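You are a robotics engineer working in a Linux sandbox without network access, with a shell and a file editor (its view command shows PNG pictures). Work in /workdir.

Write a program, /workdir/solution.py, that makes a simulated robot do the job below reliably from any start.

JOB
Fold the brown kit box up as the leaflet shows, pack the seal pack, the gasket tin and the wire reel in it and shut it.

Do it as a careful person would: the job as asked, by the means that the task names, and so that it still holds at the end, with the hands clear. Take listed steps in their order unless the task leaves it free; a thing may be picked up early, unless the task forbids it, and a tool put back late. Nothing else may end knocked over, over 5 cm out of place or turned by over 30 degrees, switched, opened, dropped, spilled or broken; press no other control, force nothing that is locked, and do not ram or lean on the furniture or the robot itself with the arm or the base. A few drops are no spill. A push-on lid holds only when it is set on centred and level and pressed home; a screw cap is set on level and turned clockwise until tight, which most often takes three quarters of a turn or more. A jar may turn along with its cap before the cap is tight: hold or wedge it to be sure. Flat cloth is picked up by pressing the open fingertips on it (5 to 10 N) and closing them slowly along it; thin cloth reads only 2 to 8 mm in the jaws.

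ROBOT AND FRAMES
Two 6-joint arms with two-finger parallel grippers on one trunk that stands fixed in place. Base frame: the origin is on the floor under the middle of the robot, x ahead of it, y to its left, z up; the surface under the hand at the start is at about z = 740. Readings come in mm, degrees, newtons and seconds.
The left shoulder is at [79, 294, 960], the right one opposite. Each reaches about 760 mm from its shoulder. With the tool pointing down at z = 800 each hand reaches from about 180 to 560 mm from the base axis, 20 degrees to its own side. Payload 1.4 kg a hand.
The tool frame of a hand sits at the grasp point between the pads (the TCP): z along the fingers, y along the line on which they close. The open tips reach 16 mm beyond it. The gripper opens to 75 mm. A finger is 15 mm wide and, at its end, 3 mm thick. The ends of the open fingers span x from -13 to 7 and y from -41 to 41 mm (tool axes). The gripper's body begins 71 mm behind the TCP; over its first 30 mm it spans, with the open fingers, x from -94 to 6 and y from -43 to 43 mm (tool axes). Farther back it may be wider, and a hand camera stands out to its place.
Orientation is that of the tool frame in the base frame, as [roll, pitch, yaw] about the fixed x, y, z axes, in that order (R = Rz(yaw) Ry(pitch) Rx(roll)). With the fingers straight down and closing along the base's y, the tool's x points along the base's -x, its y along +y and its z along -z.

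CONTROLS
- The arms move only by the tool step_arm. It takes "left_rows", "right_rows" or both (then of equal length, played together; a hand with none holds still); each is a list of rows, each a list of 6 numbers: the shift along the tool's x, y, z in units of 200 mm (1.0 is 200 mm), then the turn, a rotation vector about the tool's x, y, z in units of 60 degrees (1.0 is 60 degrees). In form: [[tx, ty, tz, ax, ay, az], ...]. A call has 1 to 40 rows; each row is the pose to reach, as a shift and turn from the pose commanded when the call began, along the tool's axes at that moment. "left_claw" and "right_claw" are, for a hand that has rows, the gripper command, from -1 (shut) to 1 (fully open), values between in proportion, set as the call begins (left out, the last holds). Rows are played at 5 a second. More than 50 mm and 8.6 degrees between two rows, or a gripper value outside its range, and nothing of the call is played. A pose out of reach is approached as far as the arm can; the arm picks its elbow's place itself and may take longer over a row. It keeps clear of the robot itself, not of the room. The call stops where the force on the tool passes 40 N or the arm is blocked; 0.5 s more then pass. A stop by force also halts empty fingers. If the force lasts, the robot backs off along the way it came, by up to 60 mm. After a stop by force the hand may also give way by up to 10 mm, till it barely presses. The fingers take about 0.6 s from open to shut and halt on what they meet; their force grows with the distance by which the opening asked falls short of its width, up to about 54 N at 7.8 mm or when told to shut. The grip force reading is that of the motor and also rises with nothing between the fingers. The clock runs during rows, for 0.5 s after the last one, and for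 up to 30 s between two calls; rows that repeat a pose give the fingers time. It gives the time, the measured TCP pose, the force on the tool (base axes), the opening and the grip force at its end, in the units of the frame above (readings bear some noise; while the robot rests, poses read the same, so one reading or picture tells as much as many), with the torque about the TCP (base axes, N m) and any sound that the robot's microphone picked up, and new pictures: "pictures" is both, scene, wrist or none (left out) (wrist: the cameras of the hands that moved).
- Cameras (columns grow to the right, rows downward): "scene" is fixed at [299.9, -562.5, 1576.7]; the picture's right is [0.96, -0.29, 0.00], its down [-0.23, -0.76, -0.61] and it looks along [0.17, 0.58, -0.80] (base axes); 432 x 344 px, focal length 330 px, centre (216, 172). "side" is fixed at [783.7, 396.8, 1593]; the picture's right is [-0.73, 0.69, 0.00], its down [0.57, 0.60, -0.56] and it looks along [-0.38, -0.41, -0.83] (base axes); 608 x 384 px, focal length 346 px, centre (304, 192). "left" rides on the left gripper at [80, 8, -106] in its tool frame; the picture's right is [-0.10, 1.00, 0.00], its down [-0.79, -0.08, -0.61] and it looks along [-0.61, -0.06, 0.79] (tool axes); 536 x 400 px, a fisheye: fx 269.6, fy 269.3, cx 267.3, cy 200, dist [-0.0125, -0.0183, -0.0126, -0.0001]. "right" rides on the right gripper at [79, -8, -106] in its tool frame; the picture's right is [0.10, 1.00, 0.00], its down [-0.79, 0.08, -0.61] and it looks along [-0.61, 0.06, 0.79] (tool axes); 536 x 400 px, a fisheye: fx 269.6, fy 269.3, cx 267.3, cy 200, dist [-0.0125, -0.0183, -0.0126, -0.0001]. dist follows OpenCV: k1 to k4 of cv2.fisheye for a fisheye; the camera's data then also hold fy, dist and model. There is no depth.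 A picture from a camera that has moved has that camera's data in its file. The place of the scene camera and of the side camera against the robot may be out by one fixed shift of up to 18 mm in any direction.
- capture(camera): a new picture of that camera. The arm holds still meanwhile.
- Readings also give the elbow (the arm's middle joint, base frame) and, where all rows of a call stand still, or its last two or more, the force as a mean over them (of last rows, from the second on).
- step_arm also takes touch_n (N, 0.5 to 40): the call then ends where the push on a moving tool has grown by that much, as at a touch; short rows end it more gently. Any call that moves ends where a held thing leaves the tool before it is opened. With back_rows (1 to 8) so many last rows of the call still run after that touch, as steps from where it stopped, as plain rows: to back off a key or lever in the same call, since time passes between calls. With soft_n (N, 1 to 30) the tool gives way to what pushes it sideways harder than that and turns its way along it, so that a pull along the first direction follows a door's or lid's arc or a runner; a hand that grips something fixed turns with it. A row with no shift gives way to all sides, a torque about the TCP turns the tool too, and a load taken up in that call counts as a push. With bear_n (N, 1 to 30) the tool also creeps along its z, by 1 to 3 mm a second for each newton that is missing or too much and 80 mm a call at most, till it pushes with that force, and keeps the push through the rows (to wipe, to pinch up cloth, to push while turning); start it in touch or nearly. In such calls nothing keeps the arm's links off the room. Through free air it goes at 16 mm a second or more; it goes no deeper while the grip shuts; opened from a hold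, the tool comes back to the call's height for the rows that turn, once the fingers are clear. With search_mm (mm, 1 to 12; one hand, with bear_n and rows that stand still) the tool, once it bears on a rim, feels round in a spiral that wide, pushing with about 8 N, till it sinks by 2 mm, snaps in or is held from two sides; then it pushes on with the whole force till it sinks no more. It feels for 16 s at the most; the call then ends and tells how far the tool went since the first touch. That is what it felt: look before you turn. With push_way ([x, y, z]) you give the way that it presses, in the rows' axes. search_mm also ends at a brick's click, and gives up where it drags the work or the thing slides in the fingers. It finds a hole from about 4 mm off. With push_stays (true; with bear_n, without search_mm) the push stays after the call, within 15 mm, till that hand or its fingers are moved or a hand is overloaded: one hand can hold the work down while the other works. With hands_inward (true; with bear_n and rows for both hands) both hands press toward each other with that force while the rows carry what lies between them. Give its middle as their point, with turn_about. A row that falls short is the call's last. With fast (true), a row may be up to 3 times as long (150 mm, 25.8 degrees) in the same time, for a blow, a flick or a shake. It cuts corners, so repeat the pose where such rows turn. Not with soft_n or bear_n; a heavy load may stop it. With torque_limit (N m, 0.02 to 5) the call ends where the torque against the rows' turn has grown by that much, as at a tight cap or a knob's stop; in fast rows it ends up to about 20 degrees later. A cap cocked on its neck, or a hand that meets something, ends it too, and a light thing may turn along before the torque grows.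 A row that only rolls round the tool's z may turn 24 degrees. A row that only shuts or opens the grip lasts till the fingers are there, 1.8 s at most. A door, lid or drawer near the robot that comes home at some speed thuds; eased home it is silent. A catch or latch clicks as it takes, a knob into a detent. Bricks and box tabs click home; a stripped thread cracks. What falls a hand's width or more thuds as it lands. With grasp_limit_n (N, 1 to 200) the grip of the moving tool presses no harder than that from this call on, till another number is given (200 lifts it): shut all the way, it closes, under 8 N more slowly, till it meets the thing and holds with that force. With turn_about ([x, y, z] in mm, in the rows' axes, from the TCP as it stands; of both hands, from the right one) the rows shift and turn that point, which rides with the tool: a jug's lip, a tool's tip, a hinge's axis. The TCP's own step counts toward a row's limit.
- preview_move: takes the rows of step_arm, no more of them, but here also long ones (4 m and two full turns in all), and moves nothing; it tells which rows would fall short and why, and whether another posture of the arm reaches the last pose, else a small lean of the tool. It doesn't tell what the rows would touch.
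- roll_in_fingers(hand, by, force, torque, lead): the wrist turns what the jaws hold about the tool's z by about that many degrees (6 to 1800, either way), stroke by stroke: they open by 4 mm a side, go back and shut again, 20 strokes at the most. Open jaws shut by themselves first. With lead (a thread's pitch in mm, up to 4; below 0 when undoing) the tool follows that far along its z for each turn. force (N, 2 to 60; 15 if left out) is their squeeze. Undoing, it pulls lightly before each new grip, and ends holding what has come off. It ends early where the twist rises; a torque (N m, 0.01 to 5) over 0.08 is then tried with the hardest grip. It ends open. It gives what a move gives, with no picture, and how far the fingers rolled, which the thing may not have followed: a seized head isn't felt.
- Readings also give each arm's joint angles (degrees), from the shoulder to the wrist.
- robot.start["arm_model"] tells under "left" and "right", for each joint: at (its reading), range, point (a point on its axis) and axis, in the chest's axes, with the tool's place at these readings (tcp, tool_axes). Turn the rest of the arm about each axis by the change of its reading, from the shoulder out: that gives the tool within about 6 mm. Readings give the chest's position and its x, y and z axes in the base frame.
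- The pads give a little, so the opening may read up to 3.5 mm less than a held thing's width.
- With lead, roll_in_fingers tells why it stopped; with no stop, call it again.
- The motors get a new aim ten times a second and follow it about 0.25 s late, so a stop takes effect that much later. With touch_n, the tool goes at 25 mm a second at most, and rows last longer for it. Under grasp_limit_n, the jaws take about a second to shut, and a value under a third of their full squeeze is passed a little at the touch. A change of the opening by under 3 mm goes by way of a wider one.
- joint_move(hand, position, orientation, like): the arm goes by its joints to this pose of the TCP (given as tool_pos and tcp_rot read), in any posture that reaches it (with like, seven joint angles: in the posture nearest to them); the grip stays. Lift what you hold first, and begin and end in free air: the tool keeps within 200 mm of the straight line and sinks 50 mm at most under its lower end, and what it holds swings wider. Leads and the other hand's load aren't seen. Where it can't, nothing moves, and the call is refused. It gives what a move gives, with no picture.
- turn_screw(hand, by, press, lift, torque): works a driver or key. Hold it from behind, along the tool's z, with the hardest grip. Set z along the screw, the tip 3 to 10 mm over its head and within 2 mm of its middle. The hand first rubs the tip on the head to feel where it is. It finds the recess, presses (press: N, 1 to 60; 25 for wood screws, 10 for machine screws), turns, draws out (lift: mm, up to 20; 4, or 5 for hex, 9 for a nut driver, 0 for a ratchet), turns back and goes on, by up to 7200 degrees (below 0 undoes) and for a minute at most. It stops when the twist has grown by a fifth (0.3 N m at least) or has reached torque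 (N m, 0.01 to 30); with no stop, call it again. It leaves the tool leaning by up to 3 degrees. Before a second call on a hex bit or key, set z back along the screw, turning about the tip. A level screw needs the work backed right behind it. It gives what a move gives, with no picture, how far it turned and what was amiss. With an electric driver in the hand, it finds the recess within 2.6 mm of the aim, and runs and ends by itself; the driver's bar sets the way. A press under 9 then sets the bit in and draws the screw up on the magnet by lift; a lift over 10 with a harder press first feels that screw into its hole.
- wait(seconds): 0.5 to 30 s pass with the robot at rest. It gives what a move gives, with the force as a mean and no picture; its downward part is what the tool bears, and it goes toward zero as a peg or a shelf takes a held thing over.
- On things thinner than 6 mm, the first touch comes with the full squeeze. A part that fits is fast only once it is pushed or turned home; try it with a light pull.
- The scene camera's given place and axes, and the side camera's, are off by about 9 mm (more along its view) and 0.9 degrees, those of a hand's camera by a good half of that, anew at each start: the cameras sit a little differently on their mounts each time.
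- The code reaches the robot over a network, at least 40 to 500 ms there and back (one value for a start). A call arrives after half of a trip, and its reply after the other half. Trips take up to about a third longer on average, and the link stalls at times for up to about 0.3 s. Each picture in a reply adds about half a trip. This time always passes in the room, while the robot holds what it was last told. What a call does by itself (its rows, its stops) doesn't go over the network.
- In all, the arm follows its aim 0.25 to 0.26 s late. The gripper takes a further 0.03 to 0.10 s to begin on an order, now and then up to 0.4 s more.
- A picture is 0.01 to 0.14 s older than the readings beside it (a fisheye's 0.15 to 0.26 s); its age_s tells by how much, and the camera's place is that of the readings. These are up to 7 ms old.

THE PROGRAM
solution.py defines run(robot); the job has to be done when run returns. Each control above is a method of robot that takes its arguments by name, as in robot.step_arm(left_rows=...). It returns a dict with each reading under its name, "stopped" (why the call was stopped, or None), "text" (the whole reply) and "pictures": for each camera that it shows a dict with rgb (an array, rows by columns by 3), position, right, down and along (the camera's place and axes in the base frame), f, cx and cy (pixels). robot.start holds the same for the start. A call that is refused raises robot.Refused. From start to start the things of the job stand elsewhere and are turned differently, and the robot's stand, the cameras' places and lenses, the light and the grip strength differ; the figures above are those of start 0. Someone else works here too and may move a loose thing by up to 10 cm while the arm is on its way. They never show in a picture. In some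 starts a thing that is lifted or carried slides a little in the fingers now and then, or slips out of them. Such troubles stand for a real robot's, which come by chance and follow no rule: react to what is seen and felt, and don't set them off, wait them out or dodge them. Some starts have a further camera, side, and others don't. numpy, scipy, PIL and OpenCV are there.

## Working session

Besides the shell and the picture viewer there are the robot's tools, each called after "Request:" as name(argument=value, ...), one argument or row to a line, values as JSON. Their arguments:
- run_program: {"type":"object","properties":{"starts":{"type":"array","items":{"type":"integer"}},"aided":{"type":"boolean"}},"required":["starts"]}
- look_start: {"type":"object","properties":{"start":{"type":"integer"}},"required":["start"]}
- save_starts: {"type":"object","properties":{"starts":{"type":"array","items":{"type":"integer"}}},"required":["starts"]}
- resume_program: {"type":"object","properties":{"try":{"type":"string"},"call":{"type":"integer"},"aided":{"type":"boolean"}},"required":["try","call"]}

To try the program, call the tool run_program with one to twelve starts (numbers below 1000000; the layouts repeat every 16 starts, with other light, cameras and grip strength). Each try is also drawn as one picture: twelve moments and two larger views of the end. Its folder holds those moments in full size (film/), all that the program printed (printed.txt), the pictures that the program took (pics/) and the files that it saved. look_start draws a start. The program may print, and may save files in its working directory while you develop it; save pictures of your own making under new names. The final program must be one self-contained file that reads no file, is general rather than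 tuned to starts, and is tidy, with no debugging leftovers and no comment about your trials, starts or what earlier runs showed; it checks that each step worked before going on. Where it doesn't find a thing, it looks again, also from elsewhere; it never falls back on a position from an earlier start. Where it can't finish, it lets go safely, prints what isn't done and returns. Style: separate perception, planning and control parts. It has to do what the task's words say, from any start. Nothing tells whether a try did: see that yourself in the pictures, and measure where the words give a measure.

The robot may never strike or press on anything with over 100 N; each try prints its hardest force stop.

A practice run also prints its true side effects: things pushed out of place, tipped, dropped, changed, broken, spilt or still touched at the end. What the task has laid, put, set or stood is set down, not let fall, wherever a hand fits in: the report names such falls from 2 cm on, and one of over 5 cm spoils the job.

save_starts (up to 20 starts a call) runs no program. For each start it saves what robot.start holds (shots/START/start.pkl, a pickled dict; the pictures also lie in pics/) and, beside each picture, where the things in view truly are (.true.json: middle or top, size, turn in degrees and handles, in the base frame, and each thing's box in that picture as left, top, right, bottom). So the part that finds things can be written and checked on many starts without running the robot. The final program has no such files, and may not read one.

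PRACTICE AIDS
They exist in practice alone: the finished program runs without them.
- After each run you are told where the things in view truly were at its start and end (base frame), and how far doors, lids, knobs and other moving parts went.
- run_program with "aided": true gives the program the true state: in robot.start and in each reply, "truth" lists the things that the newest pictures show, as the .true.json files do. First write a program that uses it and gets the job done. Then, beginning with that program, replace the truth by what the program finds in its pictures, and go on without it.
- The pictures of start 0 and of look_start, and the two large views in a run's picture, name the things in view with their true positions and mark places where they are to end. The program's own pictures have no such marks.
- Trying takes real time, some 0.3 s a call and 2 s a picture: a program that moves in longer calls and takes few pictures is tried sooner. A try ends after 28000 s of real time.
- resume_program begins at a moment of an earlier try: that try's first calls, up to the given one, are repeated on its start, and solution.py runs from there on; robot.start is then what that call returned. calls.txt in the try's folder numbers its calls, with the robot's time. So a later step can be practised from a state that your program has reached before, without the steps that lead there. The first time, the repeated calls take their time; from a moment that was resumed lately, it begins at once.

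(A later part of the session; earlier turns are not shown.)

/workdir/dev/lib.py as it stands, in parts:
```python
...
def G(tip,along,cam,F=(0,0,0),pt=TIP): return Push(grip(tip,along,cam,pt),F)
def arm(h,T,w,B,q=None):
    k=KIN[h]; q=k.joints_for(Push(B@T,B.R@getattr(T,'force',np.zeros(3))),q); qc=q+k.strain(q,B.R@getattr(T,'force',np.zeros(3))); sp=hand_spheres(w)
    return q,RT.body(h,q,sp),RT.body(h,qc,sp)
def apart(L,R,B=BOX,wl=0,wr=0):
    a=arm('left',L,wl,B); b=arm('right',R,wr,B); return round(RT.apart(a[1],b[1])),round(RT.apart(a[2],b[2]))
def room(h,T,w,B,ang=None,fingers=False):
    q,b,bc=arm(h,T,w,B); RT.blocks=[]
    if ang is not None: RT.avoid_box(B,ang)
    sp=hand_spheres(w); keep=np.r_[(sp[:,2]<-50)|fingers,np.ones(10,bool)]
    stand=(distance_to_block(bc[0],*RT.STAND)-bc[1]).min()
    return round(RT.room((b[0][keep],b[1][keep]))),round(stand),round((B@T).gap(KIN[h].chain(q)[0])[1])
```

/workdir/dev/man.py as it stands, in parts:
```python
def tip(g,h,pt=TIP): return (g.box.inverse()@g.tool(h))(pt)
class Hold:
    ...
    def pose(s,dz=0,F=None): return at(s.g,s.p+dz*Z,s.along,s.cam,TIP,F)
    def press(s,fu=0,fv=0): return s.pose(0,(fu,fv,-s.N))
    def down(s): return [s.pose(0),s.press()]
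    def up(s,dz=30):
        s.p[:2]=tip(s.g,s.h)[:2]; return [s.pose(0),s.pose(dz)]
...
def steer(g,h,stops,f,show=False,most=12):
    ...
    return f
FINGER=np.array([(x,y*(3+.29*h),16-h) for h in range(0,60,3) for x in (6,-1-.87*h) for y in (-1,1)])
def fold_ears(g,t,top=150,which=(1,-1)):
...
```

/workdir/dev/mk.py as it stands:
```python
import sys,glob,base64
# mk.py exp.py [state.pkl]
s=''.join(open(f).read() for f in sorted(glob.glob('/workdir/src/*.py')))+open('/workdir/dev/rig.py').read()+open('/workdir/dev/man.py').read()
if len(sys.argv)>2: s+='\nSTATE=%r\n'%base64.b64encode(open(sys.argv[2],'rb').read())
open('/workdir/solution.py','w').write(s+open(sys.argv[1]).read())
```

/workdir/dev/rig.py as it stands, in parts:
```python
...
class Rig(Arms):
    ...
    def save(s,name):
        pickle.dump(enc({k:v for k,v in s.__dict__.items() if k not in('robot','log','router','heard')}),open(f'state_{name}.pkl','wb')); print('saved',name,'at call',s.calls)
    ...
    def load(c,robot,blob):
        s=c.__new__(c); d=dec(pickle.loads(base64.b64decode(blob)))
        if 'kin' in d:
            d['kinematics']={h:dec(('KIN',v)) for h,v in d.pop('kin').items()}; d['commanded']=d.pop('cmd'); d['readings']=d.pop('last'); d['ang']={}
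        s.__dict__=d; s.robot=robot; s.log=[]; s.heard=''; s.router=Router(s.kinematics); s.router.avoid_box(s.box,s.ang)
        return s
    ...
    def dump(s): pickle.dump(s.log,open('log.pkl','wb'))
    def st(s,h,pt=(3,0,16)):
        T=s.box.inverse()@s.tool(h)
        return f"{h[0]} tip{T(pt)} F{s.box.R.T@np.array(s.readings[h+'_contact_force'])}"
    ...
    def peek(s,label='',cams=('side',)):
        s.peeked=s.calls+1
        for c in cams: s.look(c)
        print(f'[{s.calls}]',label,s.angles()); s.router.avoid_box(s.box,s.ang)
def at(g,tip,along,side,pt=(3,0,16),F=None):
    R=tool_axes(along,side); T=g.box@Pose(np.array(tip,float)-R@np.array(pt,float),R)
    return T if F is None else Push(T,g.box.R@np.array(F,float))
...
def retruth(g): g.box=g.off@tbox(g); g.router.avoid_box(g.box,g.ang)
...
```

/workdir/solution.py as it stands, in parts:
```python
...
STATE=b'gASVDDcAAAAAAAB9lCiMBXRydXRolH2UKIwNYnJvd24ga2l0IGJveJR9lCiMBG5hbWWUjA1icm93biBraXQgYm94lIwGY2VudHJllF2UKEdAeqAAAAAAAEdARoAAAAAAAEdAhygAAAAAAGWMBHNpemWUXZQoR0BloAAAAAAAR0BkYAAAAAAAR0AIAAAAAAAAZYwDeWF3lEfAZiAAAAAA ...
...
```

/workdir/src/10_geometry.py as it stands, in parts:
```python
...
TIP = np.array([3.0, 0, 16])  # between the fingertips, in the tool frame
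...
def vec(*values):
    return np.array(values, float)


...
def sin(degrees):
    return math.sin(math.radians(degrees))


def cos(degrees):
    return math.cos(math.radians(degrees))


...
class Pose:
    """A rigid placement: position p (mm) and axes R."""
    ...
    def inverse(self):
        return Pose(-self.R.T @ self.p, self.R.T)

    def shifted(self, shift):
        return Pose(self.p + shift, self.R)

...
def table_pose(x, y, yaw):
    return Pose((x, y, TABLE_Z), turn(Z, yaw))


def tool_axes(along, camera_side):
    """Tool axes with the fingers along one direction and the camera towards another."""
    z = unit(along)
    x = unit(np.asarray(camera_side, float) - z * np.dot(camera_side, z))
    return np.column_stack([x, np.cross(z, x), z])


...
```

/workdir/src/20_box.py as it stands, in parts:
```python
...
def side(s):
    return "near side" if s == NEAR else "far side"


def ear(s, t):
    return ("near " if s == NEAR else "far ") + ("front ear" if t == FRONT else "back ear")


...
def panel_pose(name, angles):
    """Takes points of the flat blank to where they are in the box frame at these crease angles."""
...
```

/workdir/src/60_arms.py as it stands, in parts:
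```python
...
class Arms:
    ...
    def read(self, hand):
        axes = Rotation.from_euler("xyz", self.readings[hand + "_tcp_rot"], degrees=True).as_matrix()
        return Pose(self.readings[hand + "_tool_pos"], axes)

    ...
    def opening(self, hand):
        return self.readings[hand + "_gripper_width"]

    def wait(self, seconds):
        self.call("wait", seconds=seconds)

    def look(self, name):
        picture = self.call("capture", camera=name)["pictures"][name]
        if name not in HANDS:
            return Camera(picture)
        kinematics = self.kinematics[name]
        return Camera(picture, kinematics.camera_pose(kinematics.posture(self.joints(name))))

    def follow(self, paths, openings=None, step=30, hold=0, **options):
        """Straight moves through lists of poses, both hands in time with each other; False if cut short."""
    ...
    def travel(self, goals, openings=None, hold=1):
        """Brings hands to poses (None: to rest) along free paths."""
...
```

Request:
resume_program(
  try="029_start12",
  call=141,
  aided=true,
)

```text
start 12: the program ran to its end; ended at 296 s after 40 calls; force stops 0; side effects: none; picture: runs/030_start12/film.png
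truly, at the start (base frame, mm): brown kit box middle [424.0, 27.0, 741.0], turned -175.0 degrees; seal pack middle [353.0, 302.0, 750.0], turned 137.0 degrees; brown kit box inside top [425.0, 25.0, 743.0], turned -175.0 degrees; gasket tin middle [560.0, 323.0, 749.0], turned 17.0 degrees; wire reel middle [328.0, -395.0, 749.0], turned -145.0 degrees; brown kit box right back ear middle [322.0, -88.0, 741.0], turned to 0.0 degrees (shut 90.0, open 0.0); brown kit box right side middle [314.0, 18.0, 741.0], turned to 0.0 degrees (shut 90.0, open 0.0); diaphragm middle [370.0, 575.0, 751.0], turned -90.0 degrees; brown kit box right lid wing middle [341.0, -191.0, 741.0], turned to 0.0 degrees (shut 90.0, open 0.0); scrap tray middle [430.0, 435.0, 752.0], turned -90.0 degrees; brown kit box back wall middle [433.0, -79.0, 741.0], turned to -0.0 degrees (shut 90.0, open 0.0); ring nut middle [325.0, 670.0, 748.0], turned -90.0 degrees; brown kit box right front ear middle [305.0, 125.0, 741.0], turned to -0.0 degrees (shut 90.0, open 0.0); brown kit box lid middle [441.0, -180.0, 741.0], turned to 0.0 degrees (shut 90.0, open 0.0); brown kit box front wall middle [416.0, 133.0, 741.0], turned to -0.0 degrees (shut 90.0, open 0.0); torn diaphragm middle [500.0, 575.0, 751.0], turned -90.0 degrees
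truly, at the end (base frame, mm): brown kit box middle [433.0, 43.0, 741.0], turned -179.0 degrees; seal pack middle [353.0, 302.0, 750.0], turned 137.0 degrees; brown kit box inside top [433.0, 42.0, 743.0], turned -179.0 degrees; gasket tin middle [560.0, 323.0, 749.0], turned 17.0 degrees; wire reel middle [328.0, -395.0, 749.0], turned -145.0 degrees; brown kit box right back ear middle [349.0, -64.0, 766.0], turned to 4.8 degrees (shut 90.0, open 0.0); brown kit box right side middle [345.0, 41.0, 766.0], turned to 86.0 degrees (shut 90.0, open 0.0); brown kit box front wall middle [431.0, 150.0, 742.0], turned to 0.6 degrees (shut 90.0, open 0.0); brown kit box right front ear middle [345.0, 149.0, 766.0], turned to 4.2 degrees (shut 90.0, open 0.0); brown kit box back wall middle [435.0, -63.0, 741.0], turned to -0.0 degrees (shut 90.0, open 0.0); brown kit box wall top middle [430.0, 177.0, 742.0], turned to -0.3 degrees (shut 90.0, open 0.0); brown kit box right lid wing middle [336.0, -167.0, 761.0], turned to -0.0 degrees (shut 90.0, open 0.0); brown kit box left side middle [523.0, 45.0, 766.0], turned to 81.9 degrees (shut 90.0, open 0.0); brown kit box lid middle [437.0, -162.0, 761.0], turned to 14.4 degrees (shut 90.0, open 0.0); brown kit box left front ear middle [520.0, 153.0, 766.0], turned to 0.7 degrees (shut 90.0, open 0.0); brown kit box inner wall middle [429.0, 205.0, 743.0], turned to 1.1 degrees (shut 90.0, open 0.0)
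truly, parts that move: brown kit box right back ear turns from 90 (shut) to 0 (open) degrees: 0 at the start, -22.9 to 18.5 on the way, 4.8 at the end; brown kit box right side turns from 90 (shut) to 0 (open) degrees: 0 at the start, 0 to 144.4 on the way, 86 at the end; brown kit box right lid wing turns from 90 (shut) to 0 (open) degrees: 0 at the start, 0 to 0 on the way, -0 at the end; brown kit box back wall turns from 90 (shut) to 0 (open) degrees: -0 at the start, -2.7 to 0.9 on the way, -0 at the end; brown kit box right front ear turns from 90 (shut) to 0 (open) degrees: -0 at the start, -22.9 to 19.4 on the way, 4.2 at the end; brown kit box lid turns from 90 (shut) to 0 (open) degrees: 0 at the start, 0 to 14.5 on the way, 14.4 at the end; brown kit box front wall turns from 90 (shut) to 0 (open) degrees: -0 at the start, -3.4 to 0.7 on the way, 0.6 at the end; brown kit box lid flap turns from 90 (shut) to 0 (open) degrees: 17.1 at the start, 17.1 to 17.1 on the way, 17.1 at the end
[145] 90 nS=86 fS=110 nFE=-10 fFE=10 nBE=-10 FW=-2 LID=12 box425,45,3 t1
l tip[76.6 98.4 24.6] F[3.9 2.7 0.6] [54.  89.3 20. ]
[148] top fS=102 box425,44,3
l tip[84.8 54.5 31.2] F[-0.2  1.5  1.2] [62.6 52.4 20. ]
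[150] free fS=82 LID=14 box423,45,5
[153] 90 nS=102 nFE=19 box423,45,5 t1
l tip[-84.1 108.3  16.4] F[-4.6  6.1  6.6] [-54.   89.3  20. ]
[156] top nS=104 nFE=17 WT=2 box423,45,5 t1
l tip[-93.5  74.4  10. ] F[-3.3  2.2  1.2] [-58.2  55.   20. ]
[158] free nS=86 nFE=6 LID=14 box431,44,1
[161]   box431,44,1
saved a at call 161
[165] 90 fS=111 fBE=7 BW=-2 LID=14 box431,44,1 t1
r tip[ 77.4 -97.   26.5] F[ 3.5 -1.4  0.5] [ 54.  -89.3  20. ]
[168] top fS=107 fBE=5 box431,44,1
r tip[ 81.1 -65.3  34. ] F[ 0.7 -2.6  0.2] [ 56.1 -61.2  20. ]
[170] free fS=82 LID=12 box428,42,-1
[173] 90 nS=102 nBE=18 box428,42,-1 t1
r tip[ -84.1 -107.9   15.1] F[-7.  -6.9  6. ] [-54.  -89.3  20. ]
[176] top nS=103 nFE=4 LID=13 box428,42,-1 t1
r tip[-90.5 -87.1  10.8] F[-3.5 -3.2  1.8] [-53.1 -64.2  20. ]
[178] free nS=86 nBE=5 LID=14 box433,43,1
[181]   box433,43,1
saved b at call 181
```

```bash
cd /workdir
python3 - <<'E'
s=open('dev/man.py').read()
a=s.index("FINGER=np"); s=s[:a]+'''def ear_grip(s,t,a,sd=86):
    if s>0: r,cam,lean=44,t,np.interp(a,(0,90,140),(.35,.3,.15))
    else: r,cam,lean=27,-t,np.interp(a,(0,90,140),(.1,-.05,-.1))
    R=tool_axes((-s,-t*lean,0),(0,cam,0)); p=vec(s*(86.5+22),t*(78.2+r),1.5)
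    return panel_pose(ear(s,t),{side(s):sd,ear(s,t):a})@Pose(p-R@TIP,R)
def fold_ears(g,t,top=150,which=(1,-1)):
    h,o=('left','right') if t>0 else ('right','left')
    H=Hold(g,o,(0,-t*102),(.1,t*.5,-1),(-1,0,0),14)
    for k,s in enumerate(which):
        P=lambda a,dz=0: g.box@ear_grip(s,t,a).shifted(dz*Z); a0=0 if s>0 else 14
        g.travel({h:P(a0,45),o:H.pose(25)} if k==0 else {h:P(a0,45)},{h:45,o:0})
        g.follow({o:H.down() if k==0 else [],h:[P(a0)]},step=15)
        g.follow({h:[P(a0)]},{h:0},hold=3); g.peek('pinch'); print(g.opening(h))
        g.follow({h:[P(a) for a in (30,50,70,90)]},step=15); g.peek('90')
        g.follow({h:[P(a) for a in (110,125,top)]},step=12); g.wait(5); g.peek('top'); print(g.st(h),g.box.inverse()(P(top)(TIP)))
        g.follow({h:[P(a) for a in (120,100,85)]},step=20); g.follow({h:[P(85)]},{h:30},hold=1); g.follow({h:[P(85,50)]}); g.peek('free')
    g.follow({o:H.up(60)},step=15); g.peek('',('side',h))
'''
open('dev/man.py','w').write(s)
E
python3 - <<'E'
exec(open('/workdir/dev/lib.py').read()); exec(open('/workdir/dev/man.py').read())
for x in (420,475):
  B=table_pose(x,40,0)
  for t in (1,-1):
    h,o=('left','right') if t>0 else ('right','left'); Hd=G((0,-t*102,3),(.1,t*.5,-1),(-1,0,0),(0,0,-14))
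    for s in (1,-1):
      out=[]
      for a in (0 if s>0 else 14,45,90,140):
        T=ear_grip(s,t,a); out.append((apart(T,Hd,B)[1] if t>0 else apart(Hd,T,B)[1],)+room(h,T,0,B,{'far side':85,'near side':85,'lid':12})+(round(arm(h,T,0,B)[0][5]),))
      print(x,t,s,out)
E
cat > dev/e.py <<'E'
def run(robot):
    g=Rig.load(robot,STATE); retruth(g)
    fold_ears(g,1,150); g.save('a')
    fold_ears(g,-1,135); g.save('b')
    g.dump()
E
python3 dev/mk.py dev/e.py runs/029_start12/state_b.pkl
```

```text
420 1 1 [(185, 41, 194, 0, -74), (169, 50, 179, 0, -25), (163, 54, 135, 0, 23), (98, 44, 178, 0, 74)]
420 1 -1 [(181, 40, 88, 0, 95), (188, 44, 66, 0, 67), (161, 42, 42, 0, 29), (108, 41, 59, 0, -13)]
420 -1 1 [(180, 41, 172, 0, -65), (169, 50, 179, 0, -16), (156, 54, 135, 0, 32), (92, 44, 121, 0, 82)]
420 -1 -1 [(176, 40, 88, 0, 108), (183, 44, 66, 0, 78), (145, 42, 42, 0, 39), (100, 41, 59, 0, -4)]
475 1 1 [(187, 41, 144, 0, -76), (171, 50, 189, 0, -27), (165, 54, 185, 0, 21), (104, 45, 135, 3, 72)]
475 1 -1 [(184, 40, 143, 0, 92), (190, 44, 121, 0, 64), (165, 48, 97, 0, 25), (110, 41, 114, 0, -18)]
475 -1 1 [(184, 41, 135, 5, -66), (173, 50, 160, 0, -19), (159, 54, 142, 0, 29), (101, 48, 125, 10, 80)]
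475 -1 -1 [(179, 40, 143, 0, 104), (185, 44, 121, 0, 74), (149, 48, 97, 0, 34), (103, 41, 114, 0, -9)]
```

Request:
resume_program(
  try="029_start12",
  call=141,
  aided=true,
)

```text
start 12: the program ran to its end; ended at 330 s after 58 calls; force stops 0; side effects: none; picture: runs/031_start12/film.png
truly, at the start (base frame, mm): brown kit box middle [424.0, 27.0, 741.0], turned -175.0 degrees; seal pack middle [353.0, 302.0, 750.0], turned 137.0 degrees; brown kit box inside top [425.0, 25.0, 743.0], turned -175.0 degrees; gasket tin middle [560.0, 323.0, 749.0], turned 17.0 degrees; wire reel middle [328.0, -395.0, 749.0], turned -145.0 degrees; brown kit box right back ear middle [322.0, -88.0, 741.0], turned to 0.0 degrees (shut 90.0, open 0.0); brown kit box right side middle [314.0, 18.0, 741.0], turned to 0.0 degrees (shut 90.0, open 0.0); diaphragm middle [370.0, 575.0, 751.0], turned -90.0 degrees; brown kit box right lid wing middle [341.0, -191.0, 741.0], turned to 0.0 degrees (shut 90.0, open 0.0); scrap tray middle [430.0, 435.0, 752.0], turned -90.0 degrees; brown kit box back wall middle [433.0, -79.0, 741.0], turned to -0.0 degrees (shut 90.0, open 0.0); ring nut middle [325.0, 670.0, 748.0], turned -90.0 degrees; brown kit box right front ear middle [305.0, 125.0, 741.0], turned to -0.0 degrees (shut 90.0, open 0.0); brown kit box lid middle [441.0, -180.0, 741.0], turned to 0.0 degrees (shut 90.0, open 0.0); brown kit box front wall middle [416.0, 133.0, 741.0], turned to -0.0 degrees (shut 90.0, open 0.0); torn diaphragm middle [500.0, 575.0, 751.0], turned -90.0 degrees
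truly, at the end (base frame, mm): brown kit box middle [425.0, 45.0, 742.0], turned -177.0 degrees; seal pack middle [353.0, 302.0, 750.0], turned 137.0 degrees; brown kit box inside top [425.0, 43.0, 743.0], turned -177.0 degrees; gasket tin middle [560.0, 323.0, 749.0], turned 17.0 degrees; wire reel middle [328.0, -395.0, 749.0], turned -145.0 degrees; brown kit box right back ear middle [368.0, -43.0, 770.0], turned to 77.3 degrees (shut 90.0, open 0.0); brown kit box front wall middle [419.0, 151.0, 741.0], turned to 0.3 degrees (shut 90.0, open 0.0); brown kit box wall top middle [418.0, 179.0, 742.0], turned to 0.3 degrees (shut 90.0, open 0.0); brown kit box left front ear middle [481.0, 130.0, 770.0], turned to 83.7 degrees (shut 90.0, open 0.0); brown kit box right front ear middle [361.0, 122.0, 769.0], turned to 85.7 degrees (shut 90.0, open 0.0); brown kit box inner wall middle [416.0, 206.0, 742.0], turned to 0.0 degrees (shut 90.0, open 0.0); brown kit box right side middle [336.0, 40.0, 766.0], turned to 83.7 degrees (shut 90.0, open 0.0); brown kit box back wall middle [431.0, -61.0, 742.0], turned to -1.1 degrees (shut 90.0, open 0.0); brown kit box left back ear middle [493.0, -35.0, 770.0], turned to 77.5 degrees (shut 90.0, open 0.0); brown kit box left side middle [515.0, 50.0, 766.0], turned to 82.4 degrees (shut 90.0, open 0.0); brown kit box right lid wing middle [337.0, -169.0, 759.0], turned to -0.0 degrees (shut 90.0, open 0.0)
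truly, parts that move: brown kit box right back ear turns from 90 (shut) to 0 (open) degrees: 0 at the start, -9.5 to 132.5 on the way, 77.3 at the end; brown kit box right side turns from 90 (shut) to 0 (open) degrees: 0 at the start, 0 to 87.6 on the way, 83.7 at the end; brown kit box right lid wing turns from 90 (shut) to 0 (open) degrees: 0 at the start, 0 to 0 on the way, -0 at the end; brown kit box back wall turns from 90 (shut) to 0 (open) degrees: -0 at the start, -1.1 to 0.1 on the way, -1.1 at the end; brown kit box right front ear turns from 90 (shut) to 0 (open) degrees: -0 at the start, -9.5 to 149.3 on the way, 85.7 at the end; brown kit box lid turns from 90 (shut) to 0 (open) degrees: 0 at the start, 0 to 13.4 on the way, 13.4 at the end; brown kit box front wall turns from 90 (shut) to 0 (open) degrees: -0 at the start, -0.3 to 0.4 on the way, 0.3 at the end; brown kit box left side turns from 90 (shut) to 0 (open) degrees: 81.9 at the start, 81.5 to 90.6 on the way, 82.4 at the end
[145] pinch nS=86 fS=86 nBE=-10 box425,45,3
2.0
[147] 90 fS=83 fFE=88 box425,45,3
[150] top fS=85 fFE=147 box425,45,3
l tip[63.9 40.8 28.5] F[-2.2 -2.7  1.2] [66.1 40.1 25. ]
[154] free fS=82 fFE=84 box425,45,3
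[158] pinch nFE=15 LID=13 box425,45,3
1.9
[160] 90 nS=79 nFE=89 box425,45,3
[163] top nS=85 nFE=149 box425,46,3
l tip[-72.6  50.5  29.7] F[ 0.5 -2.7  2.3] [-74.6  54.8  24.4]
[167] free nS=86 nFE=86 box425,46,3
[170]   box425,46,3
saved a at call 170
[174] pinch fS=86 box425,46,3
2.2
[176] 90 fS=83 fBE=90 box425,46,3
[179] top fBE=133 box425,46,3
r tip[ 57.  -46.3  33.2] F[0.8 3.2 1.8] [ 57.  -47.1  25.6]
[183] free fBE=78 box425,46,3
[187] pinch nBE=14 box425,46,3
1.7
[189] 90 nS=81 nBE=89 box425,46,3
[192] top nS=79 nBE=132 box425,45,3
r tip[-70.1 -59.2  29.5] F[0.7 4.1 1. ] [-69.  -59.1  24.8]
[196] free nS=84 nBE=77 box425,45,3
[199]   box425,45,3
saved b at call 199
```

```bash
cd /workdir
cat >> dev/man.py <<'E'
def front_up(g):
    H=Hold(g,'right',(-20,-25),(.1,.6,-1),(-1,0,0),20); w=50; pt=(3,w/2,16); F=7
    L=lambda v,z,F=None,tilt=10: at(g,(0,v,z),(0.1,-sin(tilt),-cos(tilt)),(-1,0,0),pt,F)
    g.travel({'right':H.pose(60),'left':L(194,20)},{'left':w,'right':0})
    g.follow({'right':[H.pose(10)]})
    g.follow({'right':H.down(),'left':[L(190,0),L(189,0,(0,0,-3))]},step=6,hold=1)
    g.follow({'left':[L(185,0,(0,-F,-3))],'right':[H.press(0,F*.4)]},step=8,hold=1); print(g.st('left',pt))
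    arc=lambda t,f=F,n=1.5: L(81.5+103*cos(t),103*sin(t),(0,-f*cos(t)-n*sin(t),n*cos(t)-f*sin(t)))
    g.follow({'left':[arc(5)]},step=4); print(g.st('left',pt),end=' '); g.peek()
    g.follow({'left':[arc(12),arc(20),arc(30),arc(40,6),arc(48,5)]},step=8); print(g.st('left',pt),end=' '); g.peek(); g.wait(2)
    g.follow({'left':[arc(35,3,0),L(195,45,None,25),L(196,3,None,30)]},step=20); g.peek('off')
    if g.ang['front wall']<7: return
    def S(t,r,f): return L(81.5+r*cos(t)+2*sin(t),1.5+r*sin(t)-2*cos(t),(0,-f*sin(t),f*cos(t)),np.interp(t,(0,60,90),(40,40,20)))
    g.follow({'left':[L(172,3,(0,-1,0),40),S(20,86,1.5),S(45,86,1.5),S(70,86,1.8),S(88,86,2)]},step=12); print(g.st('left',pt),end=' '); g.peek()
    def O(a):
        d=vec(0,cos(a),sin(a)); n=vec(0,-sin(a),cos(a)); p=vec(0,81.5,50.4)+(38*d)-3*n
        return L(p[1],p[2],None,20),g.box.R@np.column_stack([n,d,X])
    for a in (110,130,150,170,190):
        f=steer(g,'left',[O(a)],vec(3.5,0,0) if a==110 else f,most=7); print(f,g.st('left',pt),end=' '); g.peek()
    g.wait(4)
    g.follow({'left':[O(a)[0] for a in (160,130,100)]+[L(135,100,None,20),L(150,130,None,20)]},step=20); g.peek('free',('side','left'))
    return H
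E
cat > dev/e.py <<'E'
def run(robot):
    g=Rig.load(robot,STATE); retruth(g)
    front_up(g); g.save('a')
    g.dump()
E
python3 dev/mk.py dev/e.py runs/031_start12/state_b.pkl
```

```text
(no output)
```

Request:
resume_program(
  try="031_start12",
  call=199,
  aided=true,
)

```text
start 12: the program ran to its end; ended at 352 s after 11 calls; force stops 0; side effects: kit box is still touched; picture: runs/032_start12/film.png
truly, at the start (base frame, mm): brown kit box middle [424.0, 27.0, 741.0], turned -175.0 degrees; seal pack middle [353.0, 302.0, 750.0], turned 137.0 degrees; brown kit box inside top [425.0, 25.0, 743.0], turned -175.0 degrees; gasket tin middle [560.0, 323.0, 749.0], turned 17.0 degrees; wire reel middle [328.0, -395.0, 749.0], turned -145.0 degrees; brown kit box right back ear middle [322.0, -88.0, 741.0], turned to 0.0 degrees (shut 90.0, open 0.0); brown kit box right side middle [314.0, 18.0, 741.0], turned to 0.0 degrees (shut 90.0, open 0.0); diaphragm middle [370.0, 575.0, 751.0], turned -90.0 degrees; brown kit box right lid wing middle [341.0, -191.0, 741.0], turned to 0.0 degrees (shut 90.0, open 0.0); scrap tray middle [430.0, 435.0, 752.0], turned -90.0 degrees; brown kit box back wall middle [433.0, -79.0, 741.0], turned to -0.0 degrees (shut 90.0, open 0.0); ring nut middle [325.0, 670.0, 748.0], turned -90.0 degrees; brown kit box right front ear middle [305.0, 125.0, 741.0], turned to -0.0 degrees (shut 90.0, open 0.0); brown kit box lid middle [441.0, -180.0, 741.0], turned to 0.0 degrees (shut 90.0, open 0.0); brown kit box front wall middle [416.0, 133.0, 741.0], turned to -0.0 degrees (shut 90.0, open 0.0); torn diaphragm middle [500.0, 575.0, 751.0], turned -90.0 degrees
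truly, at the end (base frame, mm): brown kit box middle [427.0, 45.0, 741.0], turned -178.0 degrees; seal pack middle [353.0, 302.0, 750.0], turned 137.0 degrees; brown kit box inside top [427.0, 43.0, 743.0], turned -178.0 degrees; gasket tin middle [560.0, 323.0, 749.0], turned 17.0 degrees; wire reel middle [328.0, -395.0, 749.0], turned -145.0 degrees; brown kit box inner wall middle [420.0, 206.0, 742.0], turned to -0.2 degrees (shut 90.0, open 0.0); brown kit box wall top middle [421.0, 179.0, 742.0], turned to -0.2 degrees (shut 90.0, open 0.0); brown kit box right back ear middle [368.0, -42.0, 769.0], turned to 77.8 degrees (shut 90.0, open 0.0); brown kit box right side middle [338.0, 41.0, 766.0], turned to 84.0 degrees (shut 90.0, open 0.0); brown kit box back wall middle [431.0, -62.0, 741.0], turned to 0.1 degrees (shut 90.0, open 0.0); brown kit box front wall middle [422.0, 151.0, 742.0], turned to 0.2 degrees (shut 90.0, open 0.0); brown kit box left back ear middle [493.0, -37.0, 769.0], turned to 77.0 degrees (shut 90.0, open 0.0); brown kit box left side middle [516.0, 48.0, 766.0], turned to 82.4 degrees (shut 90.0, open 0.0); brown kit box right front ear middle [363.0, 123.0, 769.0], turned to 85.2 degrees (shut 90.0, open 0.0); brown kit box left front ear middle [484.0, 128.0, 770.0], turned to 83.7 degrees (shut 90.0, open 0.0); brown kit box lid middle [435.0, -160.0, 760.0], turned to 13.7 degrees (shut 90.0, open 0.0)
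truly, parts that move: brown kit box right back ear turns from 90 (shut) to 0 (open) degrees: 0 at the start, -9.5 to 133.4 on the way, 77.8 at the end; brown kit box right side turns from 90 (shut) to 0 (open) degrees: 0 at the start, 0 to 86.9 on the way, 84 at the end; brown kit box right lid wing turns from 90 (shut) to 0 (open) degrees: 0 at the start, 0 to 0 on the way, -0 at the end; brown kit box back wall turns from 90 (shut) to 0 (open) degrees: -0 at the start, -1.2 to 0.1 on the way, 0.1 at the end; brown kit box right front ear turns from 90 (shut) to 0 (open) degrees: -0 at the start, -9.5 to 148.8 on the way, 85.2 at the end; brown kit box lid turns from 90 (shut) to 0 (open) degrees: 0 at the start, 0 to 13.7 on the way, 13.7 at the end; brown kit box front wall turns from 90 (shut) to 0 (open) degrees: -0 at the start, -0.2 to 1.7 on the way, 0.2 at the end; brown kit box left side turns from 90 (shut) to 0 (open) degrees: 81.9 at the start, 81.9 to 90.3 on the way, 82.4 at the end
l tip[  1.5 180.6   3.4] F[0.5 5.6 5.2]
l tip[  1.4 180.2   7. ] F[ 0.1  5.9 -1. ] [205]   box427,45,2
l tip[ -2.2 131.7  69.8] F[-0.4 -0.4  0.3] [207]   box427,45,2
[210] off  box427,45,2
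saved a at call 210
```

```bash
cd /workdir && cat > dev/e.py <<'E'
def run(robot):
    g=Rig.load(robot,STATE); retruth(g)
    H=Hold(g,'right',(-20,-25),(.1,.6,-1),(-1,0,0),20); w=50; pt=(3,w/2,16)
    L=lambda v,z,F=None,tilt=10,lean=.1: at(g,(0,v,z),(lean,-sin(tilt),-cos(tilt)),(-1,0,0),pt,F)
    g.travel({'right':H.pose(60),'left':L(194,20)},{'left':w,'right':0})
    g.follow({'right':[H.pose(10)]}); g.follow({'right':H.down()},step=6)
    for tilt,lean,dn,F in ((10,.1,3,7),(10,.1,6,7),(20,.1,4,7),(10,-.05,4,7),(10,.3,4,7),(4,.1,4,7)):
        K=lambda v,z,F=None: L(v,z,F,tilt,lean); T=lambda: tip(g,'left',pt)[1:]
        g.follow({'left':[K(196,15)]}); g.follow({'left':[K(193,0),K(192,0,(0,0,-dn))]},step=6,hold=1); out=[tilt,lean,dn,T()]
        for f in (3,F):
            g.follow({'left':[K(185,0,(0,-f,-dn))],'right':[H.press(0,f*.4)]},step=8,hold=1); out.append(T())
        g.follow({'left':[K(184,11,(0,-F,1.5))]},step=4); g.look('side'); print(*out,T(),g.ang['front wall'])
        g.follow({'left':[K(185,3,(0,-3,0)),K(196,8)],'right':[H.press()]}); g.look('side'); retruth(g)
    g.dump()
E
python3 dev/mk.py dev/e.py runs/031_start12/state_b.pkl
```

```text
(no output)
```

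Request:
resume_program(
  try="031_start12",
  call=199,
  aided=true,
)

```text
start 12: the program ran to its end; ended at 401 s after 51 calls; force stops 0; side effects: kit box is still touched; picture: runs/033_start12/film.png
truly, at the start (base frame, mm): brown kit box middle [424.0, 27.0, 741.0], turned -175.0 degrees; seal pack middle [353.0, 302.0, 750.0], turned 137.0 degrees; brown kit box inside top [425.0, 25.0, 743.0], turned -175.0 degrees; gasket tin middle [560.0, 323.0, 749.0], turned 17.0 degrees; wire reel middle [328.0, -395.0, 749.0], turned -145.0 degrees; brown kit box right back ear middle [322.0, -88.0, 741.0], turned to 0.0 degrees (shut 90.0, open 0.0); brown kit box right side middle [314.0, 18.0, 741.0], turned to 0.0 degrees (shut 90.0, open 0.0); diaphragm middle [370.0, 575.0, 751.0], turned -90.0 degrees; brown kit box right lid wing middle [341.0, -191.0, 741.0], turned to 0.0 degrees (shut 90.0, open 0.0); scrap tray middle [430.0, 435.0, 752.0], turned -90.0 degrees; brown kit box back wall middle [433.0, -79.0, 741.0], turned to -0.0 degrees (shut 90.0, open 0.0); ring nut middle [325.0, 670.0, 748.0], turned -90.0 degrees; brown kit box right front ear middle [305.0, 125.0, 741.0], turned to -0.0 degrees (shut 90.0, open 0.0); brown kit box lid middle [441.0, -180.0, 741.0], turned to 0.0 degrees (shut 90.0, open 0.0); brown kit box front wall middle [416.0, 133.0, 741.0], turned to -0.0 degrees (shut 90.0, open 0.0); torn diaphragm middle [500.0, 575.0, 751.0], turned -90.0 degrees
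truly, at the end (base frame, mm): brown kit box middle [427.0, 44.0, 741.0], turned -178.0 degrees; seal pack middle [353.0, 302.0, 750.0], turned 137.0 degrees; brown kit box inside top [427.0, 42.0, 743.0], turned -178.0 degrees; gasket tin middle [560.0, 323.0, 749.0], turned 17.0 degrees; wire reel middle [328.0, -395.0, 749.0], turned -145.0 degrees; brown kit box inner wall middle [420.0, 206.0, 744.0], turned to 1.2 degrees (shut 90.0, open 0.0); brown kit box wall top middle [422.0, 178.0, 742.0], turned to 1.3 degrees (shut 90.0, open 0.0); brown kit box front wall middle [423.0, 150.0, 742.0], turned to 0.7 degrees (shut 90.0, open 0.0); brown kit box right back ear middle [368.0, -42.0, 769.0], turned to 77.7 degrees (shut 90.0, open 0.0); brown kit box right side middle [338.0, 41.0, 766.0], turned to 83.9 degrees (shut 90.0, open 0.0); brown kit box back wall middle [431.0, -62.0, 741.0], turned to 0.1 degrees (shut 90.0, open 0.0); brown kit box left back ear middle [493.0, -38.0, 769.0], turned to 76.9 degrees (shut 90.0, open 0.0); brown kit box left front ear middle [485.0, 128.0, 770.0], turned to 83.7 degrees (shut 90.0, open 0.0); brown kit box right front ear middle [364.0, 122.0, 769.0], turned to 85.2 degrees (shut 90.0, open 0.0); brown kit box left side middle [517.0, 48.0, 766.0], turned to 82.3 degrees (shut 90.0, open 0.0); brown kit box lid middle [435.0, -161.0, 760.0], turned to 13.8 degrees (shut 90.0, open 0.0)
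truly, parts that move: brown kit box right back ear turns from 90 (shut) to 0 (open) degrees: 0 at the start, 0 to 77.8 on the way, 77.7 at the end; brown kit box right side turns from 90 (shut) to 0 (open) degrees: 0 at the start, 0 to 84 on the way, 83.9 at the end; brown kit box right lid wing turns from 90 (shut) to 0 (open) degrees: 0 at the start, 0 to 0 on the way, -0 at the end; brown kit box back wall turns from 90 (shut) to 0 (open) degrees: -0 at the start, -1.1 to 0.1 on the way, 0.1 at the end; brown kit box right front ear turns from 90 (shut) to 0 (open) degrees: -0 at the start, -0 to 85.2 on the way, 85.2 at the end; brown kit box lid turns from 90 (shut) to 0 (open) degrees: 0 at the start, 0 to 13.8 on the way, 13.8 at the end; brown kit box front wall turns from 90 (shut) to 0 (open) degrees: -0 at the start, -0 to 3.6 on the way, 0.7 at the end; brown kit box wall top turns from 90 (shut) to 0 (open) degrees: 0.2 at the start, 0.2 to 1.7 on the way, 1.3 at the end
10 0.1 3 [194.3   2.9] [182.1   3.1] [180.6   3.6] [179.7  10.1] 2.7
10 0.1 6 [194.8   2.6] [191.8   2.7] [189.    3.2] [179.5  10.6] 3.5
20 0.1 4 [194.    3.2] [190.9   3.8] [181.    3.8] [179.9  10.7] 3.2
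10 -0.05 4 [194.    3.2] [191.9   3.4] [180.9   3.6] [180.3  10.1] 3.6
10 0.3 4 [194.4   3.1] [192.2   3.1] [180.9   3.6] [179.8  10.3] 3.6
4 0.1 4 [194.7   2.9] [190.6   3. ] [180.7   2.9] [179.9  10.3] 3.4
```

```bash
cd /workdir && ls -la . src dev && ls runs | tail -40
```

```text
.:
total 112
drwxr-xr-x 10 agent agent  4096 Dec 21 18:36 .
drwxr-xr-x 22 root  root   4096 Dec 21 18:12 ..
drwxr-xr-x  2 agent agent  4096 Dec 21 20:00 dev
drwxr-xr-x  2 agent agent  4096 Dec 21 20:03 old
drwxr-xr-x  2 agent agent  4096 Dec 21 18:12 pics
drwxr-xr-x 35 agent agent  4096 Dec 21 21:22 runs
drwxr-xr-x 18 agent agent  4096 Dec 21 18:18 shots
-rw-r--r--  1 agent agent 62383 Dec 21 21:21 solution.py
drwxr-xr-x  2 agent agent  4096 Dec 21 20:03 src
drwxr-xr-x  3 agent agent  4096 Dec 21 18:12 start0
drwxr-xr-x  2 agent agent  4096 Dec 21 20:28 v

dev:
total 44
drwxr-xr-x  2 agent agent 4096 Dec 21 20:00 .
drwxr-xr-x 10 agent agent 4096 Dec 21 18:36 ..
-rw-r--r--  1 agent agent 3318 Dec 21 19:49 audit.py
-rw-r--r--  1 agent agent 1047 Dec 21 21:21 e.py
-rw-r--r--  1 agent agent 1438 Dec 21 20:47 lib.py
-rw-r--r--  1 agent agent 7942 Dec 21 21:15 man.py
-rw-r--r--  1 agent agent  347 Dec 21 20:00 mk.py
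-rw-r--r--  1 agent agent  572 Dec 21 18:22 mont.py
-rw-r--r--  1 agent agent 4291 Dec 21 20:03 rig.py

src:
total 48
drwxr-xr-x  2 agent agent 4096 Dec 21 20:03 .
drwxr-xr-x 10 agent agent 4096 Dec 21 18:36 ..
-rw-r--r--  1 agent agent 8004 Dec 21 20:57 10_geometry.py
-rw-r--r--  1 agent agent 3161 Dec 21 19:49 20_box.py
-rw-r--r--  1 agent agent 4468 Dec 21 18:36 30_camera.py
-rw-r--r--  1 agent agent 3334 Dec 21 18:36 35_flat.py
-rw-r--r--  1 agent agent 6344 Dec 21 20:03 40_plan.py
-rw-r--r--  1 agent agent 4913 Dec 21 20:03 60_arms.py
002_start12
003_start12
003_start4
004_start12
005_start12
006_start12
007_start12
008_start12
009_start12
010_start12
011_start12
012_start12
013_start12
014_start12
015_start12
016_start12
017_start12
018_start12
019_start12
020_start12
021_start12
022_start12
023_start12
024_start12
025_start12
026_start12
027_start12
028_start12
029_start12
030_start12
031_start12
032_start12
033_start12
```

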